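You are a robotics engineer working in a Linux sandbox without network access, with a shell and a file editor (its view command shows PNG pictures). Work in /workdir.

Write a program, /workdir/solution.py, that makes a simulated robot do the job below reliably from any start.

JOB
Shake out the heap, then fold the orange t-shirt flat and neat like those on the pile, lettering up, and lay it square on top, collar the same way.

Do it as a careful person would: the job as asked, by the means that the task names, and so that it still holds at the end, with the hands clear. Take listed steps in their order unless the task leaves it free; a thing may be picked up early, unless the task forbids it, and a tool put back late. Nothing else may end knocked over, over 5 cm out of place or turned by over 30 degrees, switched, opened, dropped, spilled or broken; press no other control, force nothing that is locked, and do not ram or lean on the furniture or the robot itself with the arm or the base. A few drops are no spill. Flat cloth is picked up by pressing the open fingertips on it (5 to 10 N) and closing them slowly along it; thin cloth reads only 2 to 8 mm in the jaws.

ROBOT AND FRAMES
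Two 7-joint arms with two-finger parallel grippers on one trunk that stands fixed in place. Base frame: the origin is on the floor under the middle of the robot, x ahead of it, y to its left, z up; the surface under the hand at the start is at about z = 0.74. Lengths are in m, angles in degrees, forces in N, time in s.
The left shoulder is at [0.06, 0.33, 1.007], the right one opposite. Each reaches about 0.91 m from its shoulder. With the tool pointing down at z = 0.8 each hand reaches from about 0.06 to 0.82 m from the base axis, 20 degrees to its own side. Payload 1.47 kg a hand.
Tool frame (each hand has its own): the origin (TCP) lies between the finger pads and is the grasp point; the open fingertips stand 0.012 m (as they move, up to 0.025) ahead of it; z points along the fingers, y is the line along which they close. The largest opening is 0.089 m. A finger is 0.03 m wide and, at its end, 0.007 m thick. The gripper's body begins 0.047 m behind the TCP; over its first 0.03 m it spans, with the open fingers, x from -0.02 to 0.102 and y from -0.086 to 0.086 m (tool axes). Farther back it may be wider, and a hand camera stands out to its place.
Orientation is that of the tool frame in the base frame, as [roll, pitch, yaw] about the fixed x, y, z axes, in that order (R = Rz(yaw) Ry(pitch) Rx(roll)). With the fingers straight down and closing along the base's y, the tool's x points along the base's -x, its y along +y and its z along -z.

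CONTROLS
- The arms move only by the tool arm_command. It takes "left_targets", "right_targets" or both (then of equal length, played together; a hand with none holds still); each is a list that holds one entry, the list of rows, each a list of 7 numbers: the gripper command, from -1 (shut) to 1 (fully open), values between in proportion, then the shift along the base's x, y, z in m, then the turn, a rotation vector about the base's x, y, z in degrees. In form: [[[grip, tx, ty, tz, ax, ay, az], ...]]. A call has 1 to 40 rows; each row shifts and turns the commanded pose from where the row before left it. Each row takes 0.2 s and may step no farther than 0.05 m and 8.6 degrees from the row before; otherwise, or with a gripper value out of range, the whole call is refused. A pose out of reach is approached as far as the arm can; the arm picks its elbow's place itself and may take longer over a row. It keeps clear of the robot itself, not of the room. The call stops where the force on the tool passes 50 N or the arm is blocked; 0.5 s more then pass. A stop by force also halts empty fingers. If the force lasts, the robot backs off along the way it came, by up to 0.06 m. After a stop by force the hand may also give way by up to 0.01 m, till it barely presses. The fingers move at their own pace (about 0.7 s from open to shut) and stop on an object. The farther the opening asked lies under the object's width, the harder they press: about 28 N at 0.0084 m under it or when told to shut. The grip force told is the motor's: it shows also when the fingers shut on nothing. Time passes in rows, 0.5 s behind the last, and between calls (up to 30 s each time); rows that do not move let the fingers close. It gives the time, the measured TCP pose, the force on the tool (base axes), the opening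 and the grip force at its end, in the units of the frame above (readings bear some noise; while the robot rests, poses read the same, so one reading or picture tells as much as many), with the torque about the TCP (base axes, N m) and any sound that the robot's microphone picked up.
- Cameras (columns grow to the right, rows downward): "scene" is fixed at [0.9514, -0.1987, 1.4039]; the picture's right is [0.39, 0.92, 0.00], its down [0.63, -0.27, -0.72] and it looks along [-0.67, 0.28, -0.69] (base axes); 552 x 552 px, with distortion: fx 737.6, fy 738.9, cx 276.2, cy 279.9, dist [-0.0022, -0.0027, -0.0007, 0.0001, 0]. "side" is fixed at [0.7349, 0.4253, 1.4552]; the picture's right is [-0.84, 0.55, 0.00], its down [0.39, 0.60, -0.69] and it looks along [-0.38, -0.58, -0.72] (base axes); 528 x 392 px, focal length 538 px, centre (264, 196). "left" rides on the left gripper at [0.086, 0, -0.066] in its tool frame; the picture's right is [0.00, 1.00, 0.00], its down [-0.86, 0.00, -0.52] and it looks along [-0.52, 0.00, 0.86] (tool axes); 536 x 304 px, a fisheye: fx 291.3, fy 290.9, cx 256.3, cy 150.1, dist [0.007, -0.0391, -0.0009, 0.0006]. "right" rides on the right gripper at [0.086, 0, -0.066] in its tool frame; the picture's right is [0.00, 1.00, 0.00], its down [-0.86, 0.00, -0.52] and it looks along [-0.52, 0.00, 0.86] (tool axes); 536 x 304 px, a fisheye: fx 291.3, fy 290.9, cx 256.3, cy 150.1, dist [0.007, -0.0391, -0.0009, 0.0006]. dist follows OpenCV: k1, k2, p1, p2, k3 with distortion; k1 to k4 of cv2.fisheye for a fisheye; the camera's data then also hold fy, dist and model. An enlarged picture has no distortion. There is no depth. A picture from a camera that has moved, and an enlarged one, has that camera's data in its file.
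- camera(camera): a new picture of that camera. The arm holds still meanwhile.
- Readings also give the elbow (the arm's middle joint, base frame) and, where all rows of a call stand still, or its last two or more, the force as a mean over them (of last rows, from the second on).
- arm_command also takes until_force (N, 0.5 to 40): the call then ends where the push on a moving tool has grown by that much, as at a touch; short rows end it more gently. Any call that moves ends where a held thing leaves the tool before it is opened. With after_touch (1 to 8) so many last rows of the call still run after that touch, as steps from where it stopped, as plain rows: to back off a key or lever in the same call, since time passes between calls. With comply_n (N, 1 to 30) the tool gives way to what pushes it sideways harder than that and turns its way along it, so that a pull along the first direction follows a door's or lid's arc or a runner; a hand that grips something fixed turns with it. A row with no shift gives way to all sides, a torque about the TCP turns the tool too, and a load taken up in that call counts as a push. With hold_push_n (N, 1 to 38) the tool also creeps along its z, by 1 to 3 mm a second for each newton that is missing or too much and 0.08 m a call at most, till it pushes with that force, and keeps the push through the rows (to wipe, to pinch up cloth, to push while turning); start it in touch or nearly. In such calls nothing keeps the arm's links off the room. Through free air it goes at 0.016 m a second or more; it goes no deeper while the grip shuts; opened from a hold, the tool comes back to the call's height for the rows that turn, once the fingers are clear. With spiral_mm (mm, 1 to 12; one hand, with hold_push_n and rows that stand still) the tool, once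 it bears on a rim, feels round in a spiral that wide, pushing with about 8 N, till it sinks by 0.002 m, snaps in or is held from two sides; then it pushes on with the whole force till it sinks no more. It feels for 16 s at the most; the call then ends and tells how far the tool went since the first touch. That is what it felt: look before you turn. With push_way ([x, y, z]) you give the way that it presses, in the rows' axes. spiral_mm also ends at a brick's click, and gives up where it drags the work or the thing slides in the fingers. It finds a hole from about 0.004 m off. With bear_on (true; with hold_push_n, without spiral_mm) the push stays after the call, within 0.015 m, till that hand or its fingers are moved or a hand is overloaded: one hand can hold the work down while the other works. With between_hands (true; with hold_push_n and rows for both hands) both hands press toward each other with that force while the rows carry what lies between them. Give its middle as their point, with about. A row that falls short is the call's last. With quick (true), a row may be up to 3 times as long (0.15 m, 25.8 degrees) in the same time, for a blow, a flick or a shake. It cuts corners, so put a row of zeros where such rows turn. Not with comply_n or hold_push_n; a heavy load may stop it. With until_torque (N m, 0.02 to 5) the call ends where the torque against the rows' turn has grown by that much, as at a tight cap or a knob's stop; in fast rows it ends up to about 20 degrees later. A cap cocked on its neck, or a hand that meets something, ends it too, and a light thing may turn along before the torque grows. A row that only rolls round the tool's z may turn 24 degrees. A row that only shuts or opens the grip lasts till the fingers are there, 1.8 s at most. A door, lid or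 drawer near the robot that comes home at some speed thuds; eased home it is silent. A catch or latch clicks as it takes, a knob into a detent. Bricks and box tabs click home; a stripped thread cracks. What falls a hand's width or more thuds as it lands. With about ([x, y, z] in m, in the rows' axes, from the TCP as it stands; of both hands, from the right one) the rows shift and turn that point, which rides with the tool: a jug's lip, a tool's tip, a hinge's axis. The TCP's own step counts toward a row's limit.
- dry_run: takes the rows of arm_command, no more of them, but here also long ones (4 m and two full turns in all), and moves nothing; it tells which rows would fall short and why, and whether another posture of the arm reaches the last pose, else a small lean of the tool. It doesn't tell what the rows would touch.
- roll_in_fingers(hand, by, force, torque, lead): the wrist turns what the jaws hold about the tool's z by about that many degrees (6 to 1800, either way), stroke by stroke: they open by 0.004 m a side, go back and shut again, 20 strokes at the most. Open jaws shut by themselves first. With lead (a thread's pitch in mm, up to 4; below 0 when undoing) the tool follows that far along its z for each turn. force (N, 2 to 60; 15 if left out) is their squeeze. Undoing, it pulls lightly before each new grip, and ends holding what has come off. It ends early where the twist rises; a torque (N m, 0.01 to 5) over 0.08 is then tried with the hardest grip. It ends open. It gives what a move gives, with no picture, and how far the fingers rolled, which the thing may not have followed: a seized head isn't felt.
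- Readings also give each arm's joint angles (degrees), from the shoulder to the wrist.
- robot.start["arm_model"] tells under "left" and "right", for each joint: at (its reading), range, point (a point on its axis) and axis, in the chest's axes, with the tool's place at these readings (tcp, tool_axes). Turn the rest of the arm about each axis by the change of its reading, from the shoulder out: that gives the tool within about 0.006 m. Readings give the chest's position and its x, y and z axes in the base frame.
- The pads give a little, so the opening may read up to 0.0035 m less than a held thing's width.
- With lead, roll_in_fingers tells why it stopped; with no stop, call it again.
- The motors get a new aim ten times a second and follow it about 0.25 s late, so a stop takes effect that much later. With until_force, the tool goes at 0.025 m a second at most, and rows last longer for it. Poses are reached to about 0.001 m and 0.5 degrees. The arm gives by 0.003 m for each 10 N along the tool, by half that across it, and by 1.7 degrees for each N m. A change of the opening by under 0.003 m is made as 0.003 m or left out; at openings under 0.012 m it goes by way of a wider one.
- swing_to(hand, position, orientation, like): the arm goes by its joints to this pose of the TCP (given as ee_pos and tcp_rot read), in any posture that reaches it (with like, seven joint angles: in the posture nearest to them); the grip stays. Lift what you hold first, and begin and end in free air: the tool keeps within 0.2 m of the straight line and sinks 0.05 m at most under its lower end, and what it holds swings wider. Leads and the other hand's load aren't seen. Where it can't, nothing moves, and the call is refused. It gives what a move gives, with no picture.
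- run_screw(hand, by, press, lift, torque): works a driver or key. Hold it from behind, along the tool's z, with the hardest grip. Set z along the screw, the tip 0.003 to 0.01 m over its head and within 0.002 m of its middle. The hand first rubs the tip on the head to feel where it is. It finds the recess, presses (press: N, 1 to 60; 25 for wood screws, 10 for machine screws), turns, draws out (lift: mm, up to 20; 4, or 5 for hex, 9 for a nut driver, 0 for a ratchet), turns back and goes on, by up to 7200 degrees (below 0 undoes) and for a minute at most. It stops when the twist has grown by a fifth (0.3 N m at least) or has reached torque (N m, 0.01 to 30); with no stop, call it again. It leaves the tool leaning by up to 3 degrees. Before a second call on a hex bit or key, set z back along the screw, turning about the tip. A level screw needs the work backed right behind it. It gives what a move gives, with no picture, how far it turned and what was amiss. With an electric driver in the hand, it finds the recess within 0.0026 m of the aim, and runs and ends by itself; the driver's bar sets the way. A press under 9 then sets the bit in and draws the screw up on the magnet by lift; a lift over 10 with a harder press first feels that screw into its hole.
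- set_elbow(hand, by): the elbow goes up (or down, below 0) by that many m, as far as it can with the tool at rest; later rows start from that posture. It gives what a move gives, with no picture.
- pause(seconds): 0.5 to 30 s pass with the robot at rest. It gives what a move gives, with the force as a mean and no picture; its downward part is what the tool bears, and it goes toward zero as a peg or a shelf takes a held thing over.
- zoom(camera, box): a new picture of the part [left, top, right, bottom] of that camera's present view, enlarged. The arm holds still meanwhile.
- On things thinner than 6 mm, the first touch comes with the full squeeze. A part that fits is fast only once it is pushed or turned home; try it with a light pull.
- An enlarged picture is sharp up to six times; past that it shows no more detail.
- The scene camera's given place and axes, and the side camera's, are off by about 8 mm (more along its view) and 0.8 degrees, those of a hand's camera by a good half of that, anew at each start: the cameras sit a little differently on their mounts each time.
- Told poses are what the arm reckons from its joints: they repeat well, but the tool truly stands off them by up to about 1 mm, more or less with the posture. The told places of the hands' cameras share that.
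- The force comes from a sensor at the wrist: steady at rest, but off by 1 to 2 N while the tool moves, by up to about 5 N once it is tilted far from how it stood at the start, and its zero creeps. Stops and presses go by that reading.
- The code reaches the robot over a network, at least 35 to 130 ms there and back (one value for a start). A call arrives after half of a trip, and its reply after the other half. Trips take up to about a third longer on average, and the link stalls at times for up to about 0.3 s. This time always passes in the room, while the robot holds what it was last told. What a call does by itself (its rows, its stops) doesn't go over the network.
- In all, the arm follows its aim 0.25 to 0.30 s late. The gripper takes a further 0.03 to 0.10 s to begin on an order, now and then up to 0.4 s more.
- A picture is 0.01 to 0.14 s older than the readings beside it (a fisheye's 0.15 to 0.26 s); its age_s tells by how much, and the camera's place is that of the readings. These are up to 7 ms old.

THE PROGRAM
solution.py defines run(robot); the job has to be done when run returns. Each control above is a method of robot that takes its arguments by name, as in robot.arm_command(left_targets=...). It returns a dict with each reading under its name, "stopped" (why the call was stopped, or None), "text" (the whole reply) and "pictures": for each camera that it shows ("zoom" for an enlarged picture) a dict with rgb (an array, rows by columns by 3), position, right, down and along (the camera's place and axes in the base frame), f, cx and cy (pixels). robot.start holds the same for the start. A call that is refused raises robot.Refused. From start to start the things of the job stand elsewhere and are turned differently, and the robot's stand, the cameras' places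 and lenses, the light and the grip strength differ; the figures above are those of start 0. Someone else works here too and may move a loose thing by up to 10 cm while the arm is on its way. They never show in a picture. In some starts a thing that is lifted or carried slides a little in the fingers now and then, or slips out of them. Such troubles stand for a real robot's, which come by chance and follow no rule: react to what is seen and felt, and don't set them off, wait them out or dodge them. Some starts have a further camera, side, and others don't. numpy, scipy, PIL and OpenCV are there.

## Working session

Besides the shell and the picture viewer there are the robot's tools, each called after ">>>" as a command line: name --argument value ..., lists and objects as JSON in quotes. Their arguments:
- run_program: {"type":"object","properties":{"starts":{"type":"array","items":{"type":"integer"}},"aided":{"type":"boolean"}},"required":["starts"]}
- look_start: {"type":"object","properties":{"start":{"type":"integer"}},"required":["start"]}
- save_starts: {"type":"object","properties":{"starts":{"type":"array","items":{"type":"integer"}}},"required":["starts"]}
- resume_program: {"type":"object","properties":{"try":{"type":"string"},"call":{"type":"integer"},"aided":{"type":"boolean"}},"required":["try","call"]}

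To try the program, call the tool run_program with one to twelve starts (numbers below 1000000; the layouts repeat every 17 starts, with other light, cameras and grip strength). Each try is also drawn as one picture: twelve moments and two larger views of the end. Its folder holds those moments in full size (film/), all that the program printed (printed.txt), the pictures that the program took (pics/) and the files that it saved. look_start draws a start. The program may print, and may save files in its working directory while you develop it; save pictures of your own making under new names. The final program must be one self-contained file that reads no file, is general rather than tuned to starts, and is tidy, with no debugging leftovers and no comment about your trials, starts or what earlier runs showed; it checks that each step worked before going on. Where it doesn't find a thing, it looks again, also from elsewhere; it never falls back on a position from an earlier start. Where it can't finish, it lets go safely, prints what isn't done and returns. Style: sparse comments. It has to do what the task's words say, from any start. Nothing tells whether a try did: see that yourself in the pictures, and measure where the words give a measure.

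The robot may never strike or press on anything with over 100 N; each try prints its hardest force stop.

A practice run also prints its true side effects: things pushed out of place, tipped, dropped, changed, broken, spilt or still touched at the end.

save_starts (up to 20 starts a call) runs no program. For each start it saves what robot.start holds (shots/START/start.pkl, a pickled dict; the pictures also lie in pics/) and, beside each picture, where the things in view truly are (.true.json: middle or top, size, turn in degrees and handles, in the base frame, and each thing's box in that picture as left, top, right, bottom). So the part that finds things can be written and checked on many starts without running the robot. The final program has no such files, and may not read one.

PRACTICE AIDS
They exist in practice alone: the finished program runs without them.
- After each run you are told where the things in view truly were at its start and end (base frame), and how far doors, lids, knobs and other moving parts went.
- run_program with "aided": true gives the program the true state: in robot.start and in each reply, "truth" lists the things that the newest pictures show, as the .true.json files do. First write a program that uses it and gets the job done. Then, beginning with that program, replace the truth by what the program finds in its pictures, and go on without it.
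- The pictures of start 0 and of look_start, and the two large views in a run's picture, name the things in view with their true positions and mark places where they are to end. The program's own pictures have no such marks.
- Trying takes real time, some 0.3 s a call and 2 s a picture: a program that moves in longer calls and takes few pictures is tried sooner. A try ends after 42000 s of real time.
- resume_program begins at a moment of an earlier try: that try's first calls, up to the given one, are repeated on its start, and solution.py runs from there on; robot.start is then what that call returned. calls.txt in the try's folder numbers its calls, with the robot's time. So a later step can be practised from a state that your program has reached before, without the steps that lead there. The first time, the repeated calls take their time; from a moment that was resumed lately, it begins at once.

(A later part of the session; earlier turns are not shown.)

View /workdir/v/t.png

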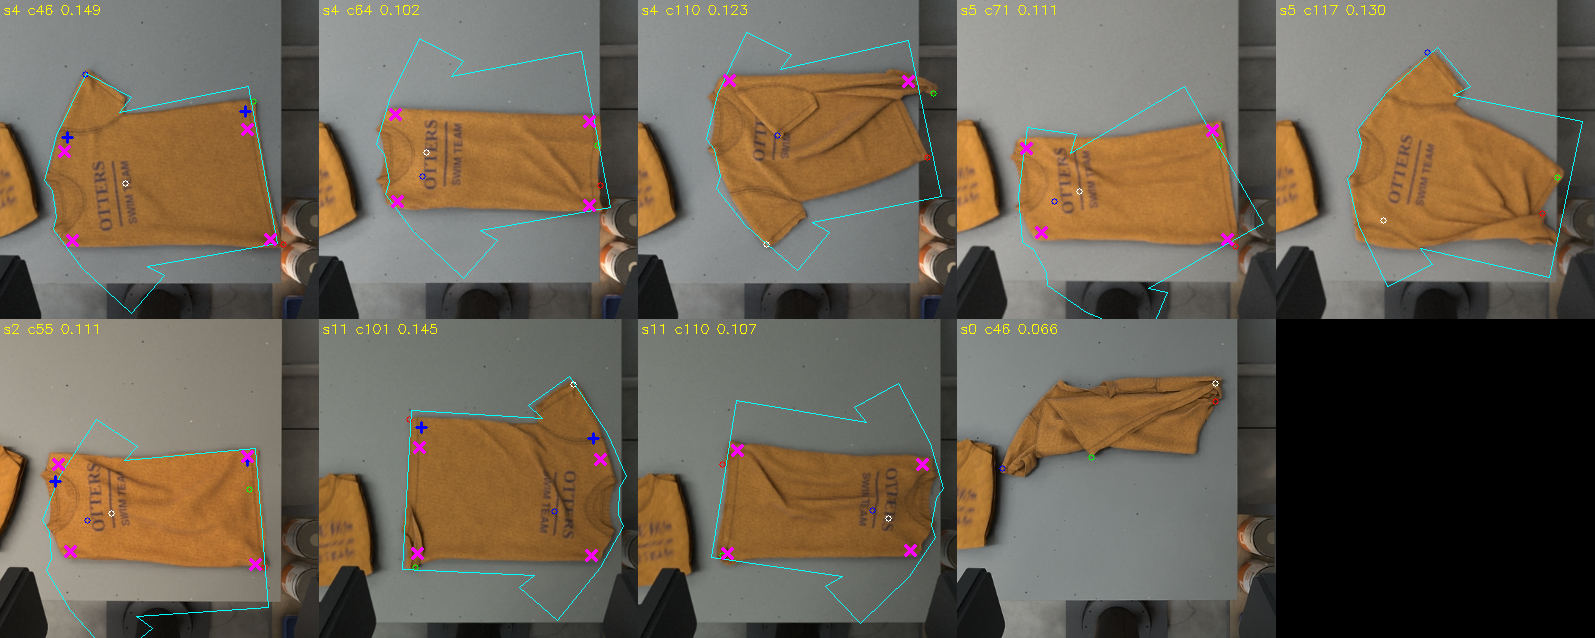

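```bash
cd /workdir && ls && wc -l src/* && cat src/a_arms.py
```

```text
dev
pics
runs
shots
solution.py
src
start0
v
  271 src/a_arms.py
  348 src/b_eyes.py
  388 src/c_job.py
   28 src/v_b1.py
    3 src/v_ghost.py
    4 src/v_ghost2.py
   67 src/y_ghost.py
  130 src/z_dev.py
 1239 total
"""Shake out a heaped t-shirt, fold it like those on the pile, and lay it on top of them."""
import cv2
import numpy as np
from scipy import ndimage
from scipy.spatial.transform import Rotation

HANDS = ("left", "right")
SIDE = {"left": 1, "right": -1}
OTHER = {"left": "right", "right": "left"}
OPEN, SHUT = 0.089, 0.0
TABLE = 0.74
REACH = 0.625
ELBOW_Y = -0.41
MAST = np.array([-0.09, 0.0])
USUAL = {"left": np.array([35.0, 0, 0, 60, 0, 98, 20]), "right": np.array([41.0, 45, -81, 55, 47, 108, -18])}


class Trouble(Exception):
    """A step did not go as planned."""


def require(good, complaint):
    if not good:
        raise Trouble(complaint)


def norm(v):
    return np.linalg.norm(v, axis=-1)


def unit(v):
    return np.asarray(v, float) / max(norm(v), 1e-9)


def heading(degrees):
    return np.array([np.cos(np.radians(degrees)), np.sin(np.radians(degrees))])


def bearing(v):
    return float(np.degrees(np.arctan2(v[1], v[0])))


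def wrap(degrees, period=360.0):
    return (degrees + period / 2) % period - period / 2


def turned(degrees):
    return cv2.Rodrigues(np.radians(np.asarray(degrees, float)))[0]


def turn_between(a, b):
    return Rotation.from_matrix(b @ a.T).as_rotvec(degrees=True)


def pose(p, yaw, lean=(0, 0), width=np.nan):
    """x, y, z, the fingers' lean toward x and y, the bearing of the camera's side, the opening (nan keeps it)."""
    return np.r_[p, lean, yaw, width]


def rotation(s):
    return turned([s[4], -s[3], 0]) @ turned([0, 0, s[5]]) * [1, -1, -1]


class Chain:
    """One arm's kinematics, to foresee its reach, its joint speeds and where its elbow goes."""

    def __init__(self, model, start):
        chest, frame = np.array(start["chest position"]), np.array(start["chest axes"])
        self.zero, self.limits = np.array(model["at"]), np.array(model["range"])
        self.points, self.tcp = np.array(model["point"]) @ frame + chest, np.array(model["tcp"]) @ frame + chest
        self.axes, self.frame = np.array([unit(v) for v in model["axis"]]) @ frame, (np.array(model["tool_axes"]) @ frame).T
        self.shoulder = self.points[0]

    def forward(self, q):
        r, t, points, axes = np.eye(3), np.zeros(3), [], []
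        for point, axis, angle in zip(self.points, self.axes, q - self.zero):
            turn = turned(axis * angle)
            points.append(r @ point + t)
            axes.append(r @ axis)
            r, t = r @ turn, t + r @ (point - turn @ point)
        return r @ self.tcp + t, r @ self.frame, np.array(points), np.array(axes)

    def linear(self, q, s):
        tcp, frame, points, axes = self.forward(q)
        miss = np.r_[s[:3] - tcp, 0.3 * cv2.Rodrigues(rotation(s) @ frame.T)[0].ravel()]
        return np.vstack([np.cross(axes, tcp - points).T, 0.3 * axes.T]), miss

    def solve(self, q, s, rounds=40):
        for _ in range(rounds):
            jacobian, miss = self.linear(q, s)
            if norm(miss) < 1e-3:
                break
            step = np.degrees(jacobian.T @ np.linalg.solve(jacobian @ jacobian.T + 5e-5 * np.eye(6), miss))
            q = np.clip(q + step * min(1, 7 / abs(step).max()), *self.limits.T)
        return q

    def follow(self, q, path):
        return np.array([q := self.solve(q, s, 8) for s in path])

    def margins(self, q):
        """How far a posture is from the mast, joint limits and straight joints, and the right elbow from the rack, as lengths."""
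        points, axes = self.forward(q)[2:]
        angles = np.r_[abs(self.limits.T - q).min(0) - [15, 10, 15, 3, 10, 10, 0], max(q[3] - 42, 0), abs(q[5]) - 10]
        rack = [(points[3] - 0.12 * axes[3])[1] - ELBOW_Y, 0.003 * (q[1] - 22)] if self.shoulder[1] < 0 else []
        return np.r_[norm(points[3, :2] - MAST) - 0.08, 0.003 * angles, rack]

    def body(self, q):
        """Eight points along the forearm, then three along the hand."""
        tcp, frame, points = self.forward(q)[:3]
        return np.vstack([np.linspace(points[3], points[5], 8), tcp - np.outer([0.1, 0.17, 0.25], frame[:, 2])])

    def swivels(self, q, s):
        """Other postures for the same pose, with the elbow ever further to either side."""
        for way in (1, -1):
            other, last = q, way * np.linalg.svd(self.linear(q, s)[0])[2][-1]
            for _ in range(6):
                idle = np.linalg.svd(self.linear(other, s)[0])[2][-1]
                last = idle * np.sign(idle @ last)
                other = self.solve(other + 21 * last, s)
                yield other

    def leaned(self, s):
        """The pose, leaning outward as far as its reach needs."""
        leans = s[3:5] + np.arange(0, 90, 1.0)[:, None] * unit(s[:2] - self.shoulder[:2])
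        tilt = np.radians(norm(leans))
        z = np.c_[np.radians(leans) * np.sinc(tilt / np.pi)[:, None], -np.cos(tilt)]
        wrist = s[:3] - 0.247 * z - self.shoulder
        stretch = np.hypot((wrist * z).sum(1), norm(np.cross(wrist, z)) - 0.076)
        return np.r_[s[:3], leans[np.argmin(np.maximum(stretch, REACH))], s[5:]]


class Arms:
    """Moves both hands along legs: dicts of poses by hand, with an optional row length (step) and least number of rows."""

    def __init__(self, robot):
        self.robot, self.last = robot, robot.start
        self.chain = {h: Chain(robot.start["arm_model"][h], robot.start) for h in HANDS}
        self.holding, self.at = set(), {h: pose(self.pos(h), 0, width=OPEN) for h in HANDS}
        self.resync()

    def pos(self, h):
        return np.array(self.last[h + "_ee_pos"], float)

    def rot(self, h):
        return Rotation.from_euler("xyz", self.last[h + "_tcp_rot"], degrees=True).as_matrix()

    def width(self, h):
        return self.last[h + "_width"]

    def force(self, h):
        return np.array(self.last[h + "_wrist_force"], float)

    def joints(self, h):
        return np.array(self.last[h + "_joint angles"], float)

    def here(self, h, by=(0, 0, 0), width=np.nan):
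        return np.r_[self.pos(h) + by, self.at[h][3:6], width]

    def resync(self):
        for h in HANDS:
            r = self.rot(h)
            lean = np.degrees(np.arccos(np.clip(-r[2, 2], -1, 1))) * unit(r[:2, 2])
            guess = SIDE[h] * (self.joints(h)[6] - 20)
            yaw = guess + wrap(bearing((turned([-lean[1], lean[0], 0]) @ r)[:2, 0]) - guess)
            self.at[h] = pose(self.pos(h), yaw, lean, self.at[h][6])

    def trace(self, hands, legs):
        """Closely spaced poses of the hands along each leg, and their last goals."""
        at, parts = {h: self.here(h, width=self.at[h][6]) for h in hands}, []
        for leg in legs:
            goal = {h: np.where(np.isnan(leg.get(h, at[h])), at[h], leg.get(h, at[h])) for h in hands}
            n = 2 + int(max(max(norm(way[:3]) / 0.02, abs(way[3:6]).max() / 8) for way in (goal[h] - at[h] for h in hands)))
            parts.append({h: np.array([self.chain[h].leaned(s) for s in np.linspace(at[h], goal[h], n)]) for h in hands})
            at = goal
        return parts, at

    def rows(self, hands, legs, quick):
        """Rows for each hand, slow enough for its joints."""
        longest, sharpest = (0.12, 22.0) if quick else (0.045, 7.5)
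        (parts, goals), q, paths = self.trace(hands, legs), {h: self.joints(h) for h in hands}, {h: [] for h in hands}
        self.at.update(goals)
        for leg, part in zip(legs, parts):
            efforts = []
            for h in hands:
                joints, step = self.chain[h].follow(q[h], part[h]), np.diff(part[h], axis=0)
                q[h] = joints[-1]
                efforts += [norm(step[:, :3]) / leg.get("step", longest), np.hypot(norm(step[:, 3:5]), step[:, 5]) / sharpest,
                            abs(np.diff(joints, axis=0))[:, :4].max(1) / 18, np.full(len(step), leg.get("rows", 0.5) / len(step))]
            total = np.r_[0, np.max(efforts, axis=0).cumsum()]
            marks = np.linspace(0, total[-1], int(np.ceil(total[-1] - 0.02)) + 1)[1:]
            for h in hands:
                poses = np.array([np.interp(marks, total, column) for column in part[h].T]).T
                if not leg.get("ramp"):
                    poses[:, 6] = part[h][-1, 6]
                paths[h] += list(poses)
        rows = {h: [] for h in hands}
        for h in hands:
            p, r = self.pos(h), self.rot(h)
            for s in paths[h]:
                turn = turn_between(r, rotation(s))
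                turn *= min(1.0, 1.13 * sharpest / max(norm(turn), 1e-9))
                rows[h].append(np.r_[np.clip(2 * s[6] / OPEN - 1, -1, 1), s[:3] - p, turn].tolist())
                p, r = s[:3], turned(turn) @ r
        return rows

    def move(self, *legs, guard=True, **options):
        hands = [h for h in HANDS if any(h in leg for leg in legs)]
        options["quick"] = not options
        if guard and options["quick"]:
            self.mind_elbows(legs, len(legs) == 1 and not self.holding)
        rows = self.rows(hands, legs, options["quick"])
        for k in range(0, len(rows[hands[0]]), 40):
            self.last = self.robot.arm_command(**{h + "_targets": [rows[h][k:k + 40]] for h in hands}, **options)
            stopped = self.last["stopped"]
            if stopped and "until_force" in options and "as much as was asked" in stopped:
                return
            if stopped:
                raise Trouble(stopped)
        if any(norm(self.pos(h) - self.at[h][:3]) > 0.03 for h in hands) and "hold_push_n" not in options:
            raise Trouble("a hand fell short of its place")
        if any(self.width(h) < 0.0008 for h in self.holding):
            raise Trouble("the cloth slipped out")

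    def gap(self, joints):
        """The least room left between the two arms in a series of postures."""
        left, right = (np.array([self.chain[h].body(q) for q in joints[h]]) for h in HANDS)
        apart = norm(left[:, :, None] - right[:, None])
        return min(apart[:, :, :8].min() - 0.125, apart.min() - 0.09)

    def mind_elbows(self, legs, shortcut=False):
        """Swing the arms to better postures if these legs would lead them into tight ones; with shortcut, to the first leg's end."""
        parts = self.trace(HANDS, legs)[0]
        paths = {h: np.vstack([parts[0][h][:1]] + [part[h][:0:-3][::-1] for part in parts]) for h in HANDS}
        joints = {h: self.chain[h].follow(self.joints(h), paths[h]) for h in HANDS}
        for h in sorted((h for h in HANDS if any(h in leg for leg in legs)), key=lambda h: -parts[0][h][-1, 0]):
            chain, q = self.chain[h], self.joints(h)

            def cost(own):
                margins = np.r_[np.min([chain.margins(r) for r in own], axis=0), self.gap({**joints, h: own})]
                return norm(np.maximum(0.025 - margins, 0)) + 2e-5 * norm(own[0] - q)

            now = cost(joints[h])
            if now < (0.045 if self.holding else 0.022) or h in self.holding and self.pos(h)[2] < TABLE + 0.15:
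                continue
            options = []
            for k in {0, shortcut * len(parts[0][h][:0:-3])}:
                for other in (*chain.swivels(joints[h][k], paths[h][k]), chain.solve(USUAL[h], paths[h][k])):
                    if self.gap({h: np.linspace(q, other, 8), OTHER[h]: [self.joints(OTHER[h])]}) > 0.09:
                        own = np.vstack([np.tile(other, (k, 1)), chain.follow(other, paths[h][k:])])
                        options.append((cost(own), k, own))
            best, k, own = min(options, key=lambda option: option[0], default=(now, 0, None))
            if best < now - 0.005 and self.swing(h, paths[h][k], own[0]):
                joints[h] = own

    def settle(self, h):
        """Return an arm's elbow to its usual place if it has wandered."""
        s = self.here(h)
        usual = self.chain[h].solve(USUAL[h], s)
        if norm(usual - self.joints(h)) > 25:
            self.swing(h, s, usual)

    def swing(self, h, s, q):
        angles = Rotation.from_matrix(rotation(s)).as_euler("xyz", degrees=True)
        try:
            self.last = self.robot.swing_to(hand=h, position=s[:3].tolist(), orientation=angles.tolist(), like=q.tolist())
        except self.robot.Refused:
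            return False
        if self.last["stopped"]:
            raise Trouble(self.last["stopped"])
        self.at[h] = np.r_[s[:6], self.at[h][6]]
        return True
```

```bash
cd /workdir && cat src/b_eyes.py
```

```text
ORIGIN, CELL, SHAPE = np.array([0.15, -0.45]), 0.002, (450, 600)
GRID = ORIGIN + CELL * np.stack(np.indices(SHAPE), -1)
PILE_TOP = TABLE + 0.04
FOLDED = np.array([0.215, 0.244])

# The flat shirt: u across from its middle, v up from its hem.
HEM, SLEEVE, SHOULDER, NECK = np.array([[0.175, 0], [0.268, 0.345], [0.148, 0.435], [0.055, 0.48]])
HALF = np.array([HEM, [0.172, 0.29], [0.2, 0.258], SLEEVE, SHOULDER, NECK, [0.03, 0.467]])
OUTLINE = np.vstack([HALF, HALF[::-1] * [-1, 1]])
LETTERING = np.array([0, 0.338])
WIDTH = 0.206


def project(pic, points):
    d = np.asarray(points, float) - pic["position"]
    x, y, z = d @ pic["right"], d @ pic["down"], d @ pic["along"]
    if pic.get("model") == "fisheye":
        r = np.hypot(x, y) + 1e-12
        t = np.arctan2(r, z)
        scale, behind = t * np.polyval([*pic["dist"][::-1], 1], t * t) / r, t > 1.2
    else:
        scale, behind = 1 / np.maximum(z, 1e-3), z < 1e-3
    uv = np.stack([pic["f"] * x * scale + pic["cx"], pic.get("fy", pic["f"]) * y * scale + pic["cy"]], -1)
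    return np.where(behind[..., None], -1e4, uv)


def lookup(pic, image, points):
    uv = project(pic, points).astype(np.float32)
    return cv2.remap(image, uv[..., 0], uv[..., 1], cv2.INTER_LINEAR)


def past_fingers(pic):
    """255 where a hand's camera sees past its own open fingers."""
    right, down, along = (np.asarray(pic[k]) for k in ("right", "down", "along"))
    axes = np.array([-0.856 * down - 0.517 * along, right, -0.517 * down + 0.856 * along])
    tcp = pic["position"] - np.array([0.086, 0, -0.066]) @ axes
    image = np.full(pic["rgb"].shape[:2], 255, np.uint8)
    for s in (1, -1):
        box = [[x, s * y, z] for x in (-0.019, 0.018) for z, outer in ((0.016, 0.055), (-0.025, 0.065)) for y in (0.04, outer)]
        cv2.fillConvexPoly(image, cv2.convexHull(project(pic, tcp + np.array(box) @ axes).astype(np.int32)), 0)
    return image


def from_above(pic, z):
    """The picture on the grid at height z, and where it shows anything."""
    points = np.dstack([GRID, np.full(SHAPE, z)])
    both = lookup(pic, np.dstack([pic["rgb"], past_fingers(pic)]), points)
    return both[..., :3], both[..., 3] > 250


def orangeness(rgb):
    f = cv2.GaussianBlur(rgb.astype(np.float32), (0, 0), 0.7) + 6
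    return np.log(f[..., 0] / f[..., 2])


def cloth_and_ink(rgb, seen):
    """Orange cloth with its holes filled, and the purple print on it."""
    orange = orangeness(rgb)
    table = np.percentile(orange[seen], 25)
    cloth = ndimage.binary_opening(ndimage.binary_fill_holes((orange > table + 0.48) & seen), iterations=2)
    inner = ndimage.binary_erosion(cloth, iterations=4)
    if not inner.any():
        return cloth, inner
    blue = rgb[..., 2]
    ink = inner & (orange < np.median(orange[inner]) - 0.28) & (blue < 0.75 * np.median(blue[seen & ~cloth]))
    return cloth, ink


def largest(mask):
    labels, n = ndimage.label(mask)
    return labels == 1 + np.argmax(np.bincount(labels.ravel())[1:]) if n else mask


def sample(image, points):
    cells = np.rint((np.asarray(points) - ORIGIN) / CELL).astype(int)
    within = np.clip(cells, 0, np.array(SHAPE) - 1)
    return image[within[..., 0], within[..., 1]] * (cells == within).all(-1)


def painted(polygon):
    image = np.zeros(SHAPE, np.uint8)
    return cv2.fillPoly(image, [((polygon - ORIGIN) / CELL * 8)[:, ::-1].astype(np.int32)], 1, shift=3) > 0


def rectangle(width, length):
    return np.array([[1, -1], [1, 1], [-1, 1], [-1, -1]]) * [width / 2, length / 2]


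def densely(polygon):
    return np.vstack([np.linspace(a, b, int(norm(b - a) / 0.004) + 1, endpoint=False) for a, b in zip(polygon, np.roll(polygon, -1, 0))])


class Frame:
    """A garment's place: v runs toward its collar, u to the right of that."""

    def __init__(self, origin, angle):
        self.origin, self.angle = np.asarray(origin, float), angle
        self.axes = np.array([heading(angle - 90), heading(angle)])

    def world(self, uv):
        return self.origin + np.asarray(uv) @ self.axes

    def local(self, xy):
        return (xy - self.origin) @ self.axes.T


def match(layers, angles):
    """The frame in which the polygons of (image, polygon) layers cover the most of their images, and how much in m²."""
    cell, size, best = 3 * CELL, 121, (-np.inf, None)
    images = [cv2.resize(image.astype(np.float32), None, fx=1 / 3, fy=1 / 3, interpolation=cv2.INTER_AREA) for image, _ in layers]
    middle = (layers[0][1].max(0) + layers[0][1].min(0)) / 2
    for angle in angles:
        frame, score = Frame([0, 0], angle), 0
        for image, (_, polygon) in zip(images, layers):
            corners = (frame.world(polygon - middle) / cell + size // 2)[:, ::-1]
            kernel = cv2.fillPoly(np.zeros((size, size), np.float32), [(corners * 8).astype(np.int32)], 1, shift=3)
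            score = score + cv2.filter2D(image, -1, kernel, borderType=cv2.BORDER_CONSTANT)
        if score.max() * cell ** 2 > best[0]:
            place = ORIGIN + CELL + cell * np.array(np.unravel_index(score.argmax(), score.shape))
            best = score.max() * cell ** 2, Frame(place - frame.world(middle), angle)
    return best[1], best[0]


def table_edge(rgb, seen, outward, span, reach):
    """The first long straight edge met going outward from the middle, as its distance at the middle of the span and its slope."""
    along, out = np.meshgrid(np.arange(*span, 0.008), np.arange(*reach, CELL), indexing="ij")
    shade, slopes = np.log(cv2.GaussianBlur(rgb, (0, 0), 1) + 8.0), np.arange(-0.14, 0.15, 0.01)
    contrast = []
    for slope in slopes:
        points = (out + slope * (along - along.mean()))[..., None] * outward + along[..., None] * abs(outward[::-1])
        colours, shown = np.stack([sample(shade[..., c], points) for c in range(3)], -1), sample(seen, points)
        steps = np.ma.array(abs(colours[:, 4:] - colours[:, :-4]).sum(-1), mask=~(shown[:, 4:] & shown[:, :-4]))
        contrast.append(np.where(steps.count(0) > len(steps) / 4, np.ma.median(steps, 0).filled(0), 0))
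    contrast = np.array(contrast)
    strong = np.flatnonzero(contrast.max(0) > 0.25)
    if not len(strong):
        return reach[1], 0.0
    near = contrast[:, strong[0]:strong[0] + 7]
    i, j = np.unravel_index(near.argmax(), near.shape)
    return out[0, strong[0] + j + 2], slopes[i]


class Table:
    """The table's near and right edges, and how far each cell lies inside them."""

    def __init__(self, pic):
        rgb, seen = from_above(pic, TABLE)
        near, a = table_edge(rgb, seen, np.array([-1, 0]), (-0.2, 0.2), (-0.38, -0.19))
        right, b = table_edge(rgb, seen, np.array([0, -1]), (0.36, 0.8), (0.16, 0.37))
        self.near, self.right = -near, -right
        self.inset = np.minimum(GRID[..., 0] + near + a * GRID[..., 1], GRID[..., 1] + right + b * (GRID[..., 0] - 0.58))


class Pile:
    """The top shirt of the pile, as a rectangle with its collar ahead; other marks cloth that isn't part of it."""

    def __init__(self, pic, table, other):
        rgb, seen = from_above(pic, PILE_TOP - 0.008)
        seen &= table.inset > 0
        cloth, ink = cloth_and_ink(rgb, seen)
        cloth &= ~other
        signed = (2.0 * cloth - 1) * seen
        frame, score = match([(2 * signed, rectangle(0.205, 0.225)), (-signed, rectangle(0.235, 0.255))], range(-90, 90, 5))
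        own = largest(cloth & painted(frame.world(rectangle(0.24, 0.26))))
        require(score > 0.04 and (ink & own).sum() > 30, "the pile isn't in view")
        (x, y), size, angle = cv2.minAreaRect(GRID[own].astype(np.float32))
        away = [x, y] - GRID[ink & own].mean(0)
        turns = max(range(4), key=lambda k: heading(angle + 90 * k) @ away)
        self.frame = Frame([x, y], wrap(angle + 90 * turns))
        self.width, self.length = size[1 - turns % 2], size[turns % 2]
        self.whole = seen[ndimage.binary_dilation(own, iterations=4)].all()
        self.corners = self.frame.world(rectangle(self.width + 0.016, self.length + 0.016))

    def hides(self, pic):
        """The cells of the table that lie under or behind the pile in this picture."""
        eye = np.asarray(pic["position"])
        behind = eye[:2] + (self.corners - eye[:2]) * (eye[2] - TABLE) / (eye[2] - PILE_TOP)
        return painted(cv2.convexHull(np.vstack([self.corners, behind]).astype(np.float32))[:, 0])

    def faults(self, pic, table):
        """How far a shirt laid on the pile juts out and its print lies off the middle, and by what angle it is turned."""
        rgb, seen = from_above(pic, PILE_TOP + 0.012)
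        cloth, ink = cloth_and_ink(rgb, seen & (table.inset > -0.02))
        uv = self.frame.local(GRID[largest(cloth)])
        letters = self.frame.local(GRID[ink])
        letters = letters[(abs(letters) < [0.13, 0.075]).all(1)]
        require(len(letters) > 120, "the print doesn't show on the pile")
        jut = (np.percentile(abs(uv), 99.9, axis=0) - FOLDED / 2).max()
        off = norm(np.percentile(letters, [1.5, 98.5], axis=0).mean(0) - [0, -0.02])
        return jut, off, abs(wrap(bearing(np.linalg.eigh(np.cov(letters.T))[1][:, 1]), 180))


class View:
    """The shirt on the table, seen from above."""

    def __init__(self, pic, table, pile, within=True):
        rgb, seen = from_above(pic, TABLE + 0.004)
        self.seen = seen & (table.inset > 0.002) & ~pile.hides(pic)
        cloth, ink = cloth_and_ink(rgb, self.seen)
        self.cloth = largest(cloth & within)
        self.ink, self.points = ink & self.cloth, GRID[self.cloth]
        self.area = len(self.points) * CELL ** 2

    def inside(self, point, inset):
        """The place a little way inside the outline near a point, and the outward bearing there."""
        far = norm(self.points - point)
        outward = unit(point - self.points[far < max(0.045, far.min() + 0.02)].mean(0))
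        return point - inset * outward, bearing(outward)

    def rim_near(self, point):
        rim = GRID[self.cloth & ~ndimage.binary_erosion(self.cloth | ~self.seen)]
        return rim[np.argmin(norm(rim - point))]

    def end(self, start, way):
        """Where the cloth ends along a ray from a point on it."""
        line = start + np.arange(0, 0.6, 0.001)[:, None] * unit(way)
        return line[np.argmin(sample(self.cloth, line))]

    def place(self, outline, angles=range(0, 360, 6)):
        """The frame in which an outline best fits the cloth, and the share of the two that coincides."""
        layers = [((2.0 * self.cloth - 1) * self.seen, outline), (3.0 * self.ink, rectangle(0.16, 0.09) + LETTERING)]
        frame = match(layers, angles)[0]
        frame = match(layers, frame.angle + np.arange(-3, 3.1, 1.5))[0]
        shape = painted(frame.world(outline)) & self.seen
        return frame, (shape & self.cloth).sum() / max((shape | self.cloth).sum(), 1)

    def lettering(self, frame):
        """The least and greatest u and v of the print in a frame, or None where it doesn't show."""
        uv = frame.local(GRID[self.ink])
        uv = uv[(abs(uv - LETTERING) < [0.115, 0.075]).all(1)]
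        return np.percentile(uv, [1.5, 98.5], axis=0) if len(uv) > 120 else None

    def sleeve(self, frame, side):
        """How much of a sleeve's place is covered."""
        shape = painted(frame.world(HALF[1:5] * [side, 1])) & self.seen
        return self.cloth[shape].mean() if shape.any() else 0.0


class Flat:
    """The shirt lying across the table with its print up, each side either open or folded under."""

    def __init__(self, view):
        angles = [middle + aside for middle in (90, -90) for aside in range(-15, 16, 6)]
        fits = [view.place(np.clip(OUTLINE, [low, 0], [high, 1]), angles) for low in (-1, -WIDTH / 2) for high in (1, WIDTH / 2)]
        self.view, (self.frame, overlap) = view, max(fits, key=lambda fit: fit[1])
        self.letters = view.lettering(self.frame)
        require(overlap > 0.75 and self.letters is not None, "the shirt doesn't lie flat with its print up")
        self.open = {side: view.sleeve(self.frame, side) > 0.5 for side in (1, -1)}

    def edge(self, side):
        """One side's edge as a line u(v); an open side's ends below its sleeve."""
        v = np.arange(0.05, 0.22 if self.open[side] else 0.41, 0.01)
        u = np.array([self.frame.local(self.view.end(self.frame.world([0, k]), side * self.frame.axes[0]))[0] for k in v])
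        line = np.poly1d(np.polyfit(v, u, 1))
        require(np.percentile(abs(u - line(v)), 90) < 0.011, "an edge isn't straight")
        return line

    def fold(self, side):
        """Where a side's fold belongs: its u at the hem and at the shoulder."""
        edge, top = self.edge(side), self.letters[(side + 1) // 2, 0] + side * (WIDTH / 2 - 0.0715)
        if self.open[side]:
            return np.array([edge(0.03) - side * (HEM[0] - WIDTH / 2), top])
        return edge(np.array([0.03, 0.43])) - side * 0.016

    def second_fold(self, side):
        """Where an open side's fold belongs, going by the other side's, if that one is true."""
        require(self.open[side] and not self.open[-side], "the first fold didn't hold")
        own = self.edge(-side)(np.array([0.03, 0.43])) + side * WIDTH
        require((abs(own - self.fold(side)) < [0.028, 0.02]).all(), "the first fold is out of place")
        return own

    def ends(self, fold):
        """Where a fold's line meets the hem and the shoulder."""
        a, b = self.frame.world([[fold[0], 0.03], [fold[1], 0.43]])
        ends = np.array([self.view.end((a + b) / 2, a - b), self.view.end((a + b) / 2, b - a)])
        require(abs(norm(ends[0] - ends[1]) - 0.456) < 0.035 and abs(fold[0] - fold[1]) < 0.05, "the shirt isn't smooth")
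        return ends

    def middle(self):
        """The frame at the middle of the strip, if both sides are folded true."""
        require(not any(self.open.values()), "a sleeve sticks out")
        right, left = self.edge(1), self.edge(-1)
        require(abs((right + left)(0.37) / 2 - self.letters[:, 0].mean()) < 0.016, "the print isn't in the middle")
        require((abs((right - left)([0.03, 0.43]) - WIDTH - 0.003) < 0.022).all(), "the strip's width is off")
        a, b = self.frame.world([[(right + left)(v) / 2, v] for v in (0, 0.48)])
        frame = Frame(a, bearing(b - a))
        u, v = frame.local(self.view.points).T
        hem, top = np.percentile(v, [0.5, 99.7])
        require(abs(top - hem - 0.47) < 0.025 and np.percentile(abs(u), 99.8) < WIDTH / 2 + 0.022, "something sticks out")
        return Frame(frame.world([0, (hem + top) / 2 + 0.003]), frame.angle)


def camera_offset(pic, tcp, axes):
    """How far a hand camera misplaces things below it, told by where it sees the other hand's open fingertips."""
    ahead, misses = unit(axes[:2, 2]), []
    across = np.array([-ahead[1], ahead[0]])
    a, b = np.meshgrid(np.arange(-0.03, 0.03, 0.0005), np.arange(-0.03, 0.03, 0.0005), indexing="ij")
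    for side in (1, -1):
        tip = tcp + axes @ [-0.015, side * (OPEN / 2 + 0.0035), 0.012]
        shifts = a[..., None] * ahead + b[..., None] * across
        red = lookup(pic, pic["rgb"], tip + np.dstack([shifts, 0 * a]))[..., 0]
        dark = largest(red < (np.percentile(red, 3) + np.median(red[-20:])) / 2)
        end = dark & (a > a[dark].max(initial=-1) - 0.003)
        if not end.any() or a[end].max() > 0.025 or np.ptp(b[end]) > 0.02:
            return None
        misses.append(a[end].max() * ahead + b[end].mean() * across)
    return np.mean(misses, 0) if norm(misses[0] - misses[1]) < 0.008 else None


class Doubled:
    """The shirt as it lies doubled along a line between two far points of its outline, after being laid down by them."""

    def __init__(self, view, middle):
        bins, self.middle, self.miss = np.arange(-0.21, 0.215, 0.01), middle, np.inf
        shown = self.profile(view.points[:, 1] - middle[1], middle[0] - view.points[:, 0], bins)
        ends = [HALF[2], SLEEVE, (SLEEVE + SHOULDER) / 2, SHOULDER, (SHOULDER + NECK) / 2, NECK]
        for held in [(HEM * [-1, 1], end) for end in ends] + [(SLEEVE * [-1, 1], SLEEVE)]:
            for turn in (90, -90):
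                line = Frame((held[0] + held[1]) / 2, bearing(held[1] - held[0]) + turn)
                along, out = line.local(densely(OUTLINE)).T
                for shift in np.arange(-0.04, 0.041, 0.01):
                    gap = shown - self.profile(along + shift, abs(out), bins)
                    for slope in (-0.12, -0.06, 0, 0.06, 0.12):
                        lag = np.clip(np.median(gap - slope * bins), -0.07, 0.03)
                        miss = np.minimum(abs(gap - slope * bins - lag), 0.04).mean() + 0.03 * abs(shift) + 0.01 * abs(slope)
                        if miss < self.miss:
                            self.miss, self.held, self.line, self.fit = miss, held, line, (shift, slope, lag)

    @staticmethod
    def profile(along, out, bins):
        near = abs(along[:, None] - bins) < 0.006
        return np.where(near, out[:, None], 0).max(0, initial=0)

    def flap(self, uv):
        return np.sign(self.line.local(uv)[1])

    def world(self, uv, flap=None):
        """Where a point of the shirt lies, or would lie if the given flap went on flat."""
        (along, out), (shift, slope, lag) = self.line.local(uv), self.fit
        out *= flap or self.flap(uv)
        return self.middle + [-out - lag - slope * (along + shift), along + shift - slope * out]

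    def exposed(self, uv):
        along, out = self.line.local(densely(OUTLINE)).T
        own = self.line.local(uv)
        return abs(own[1]) > self.profile(along, -self.flap(uv) * out, own[0] + np.array([-0.015, 0, 0.015])).max() + 0.02
```

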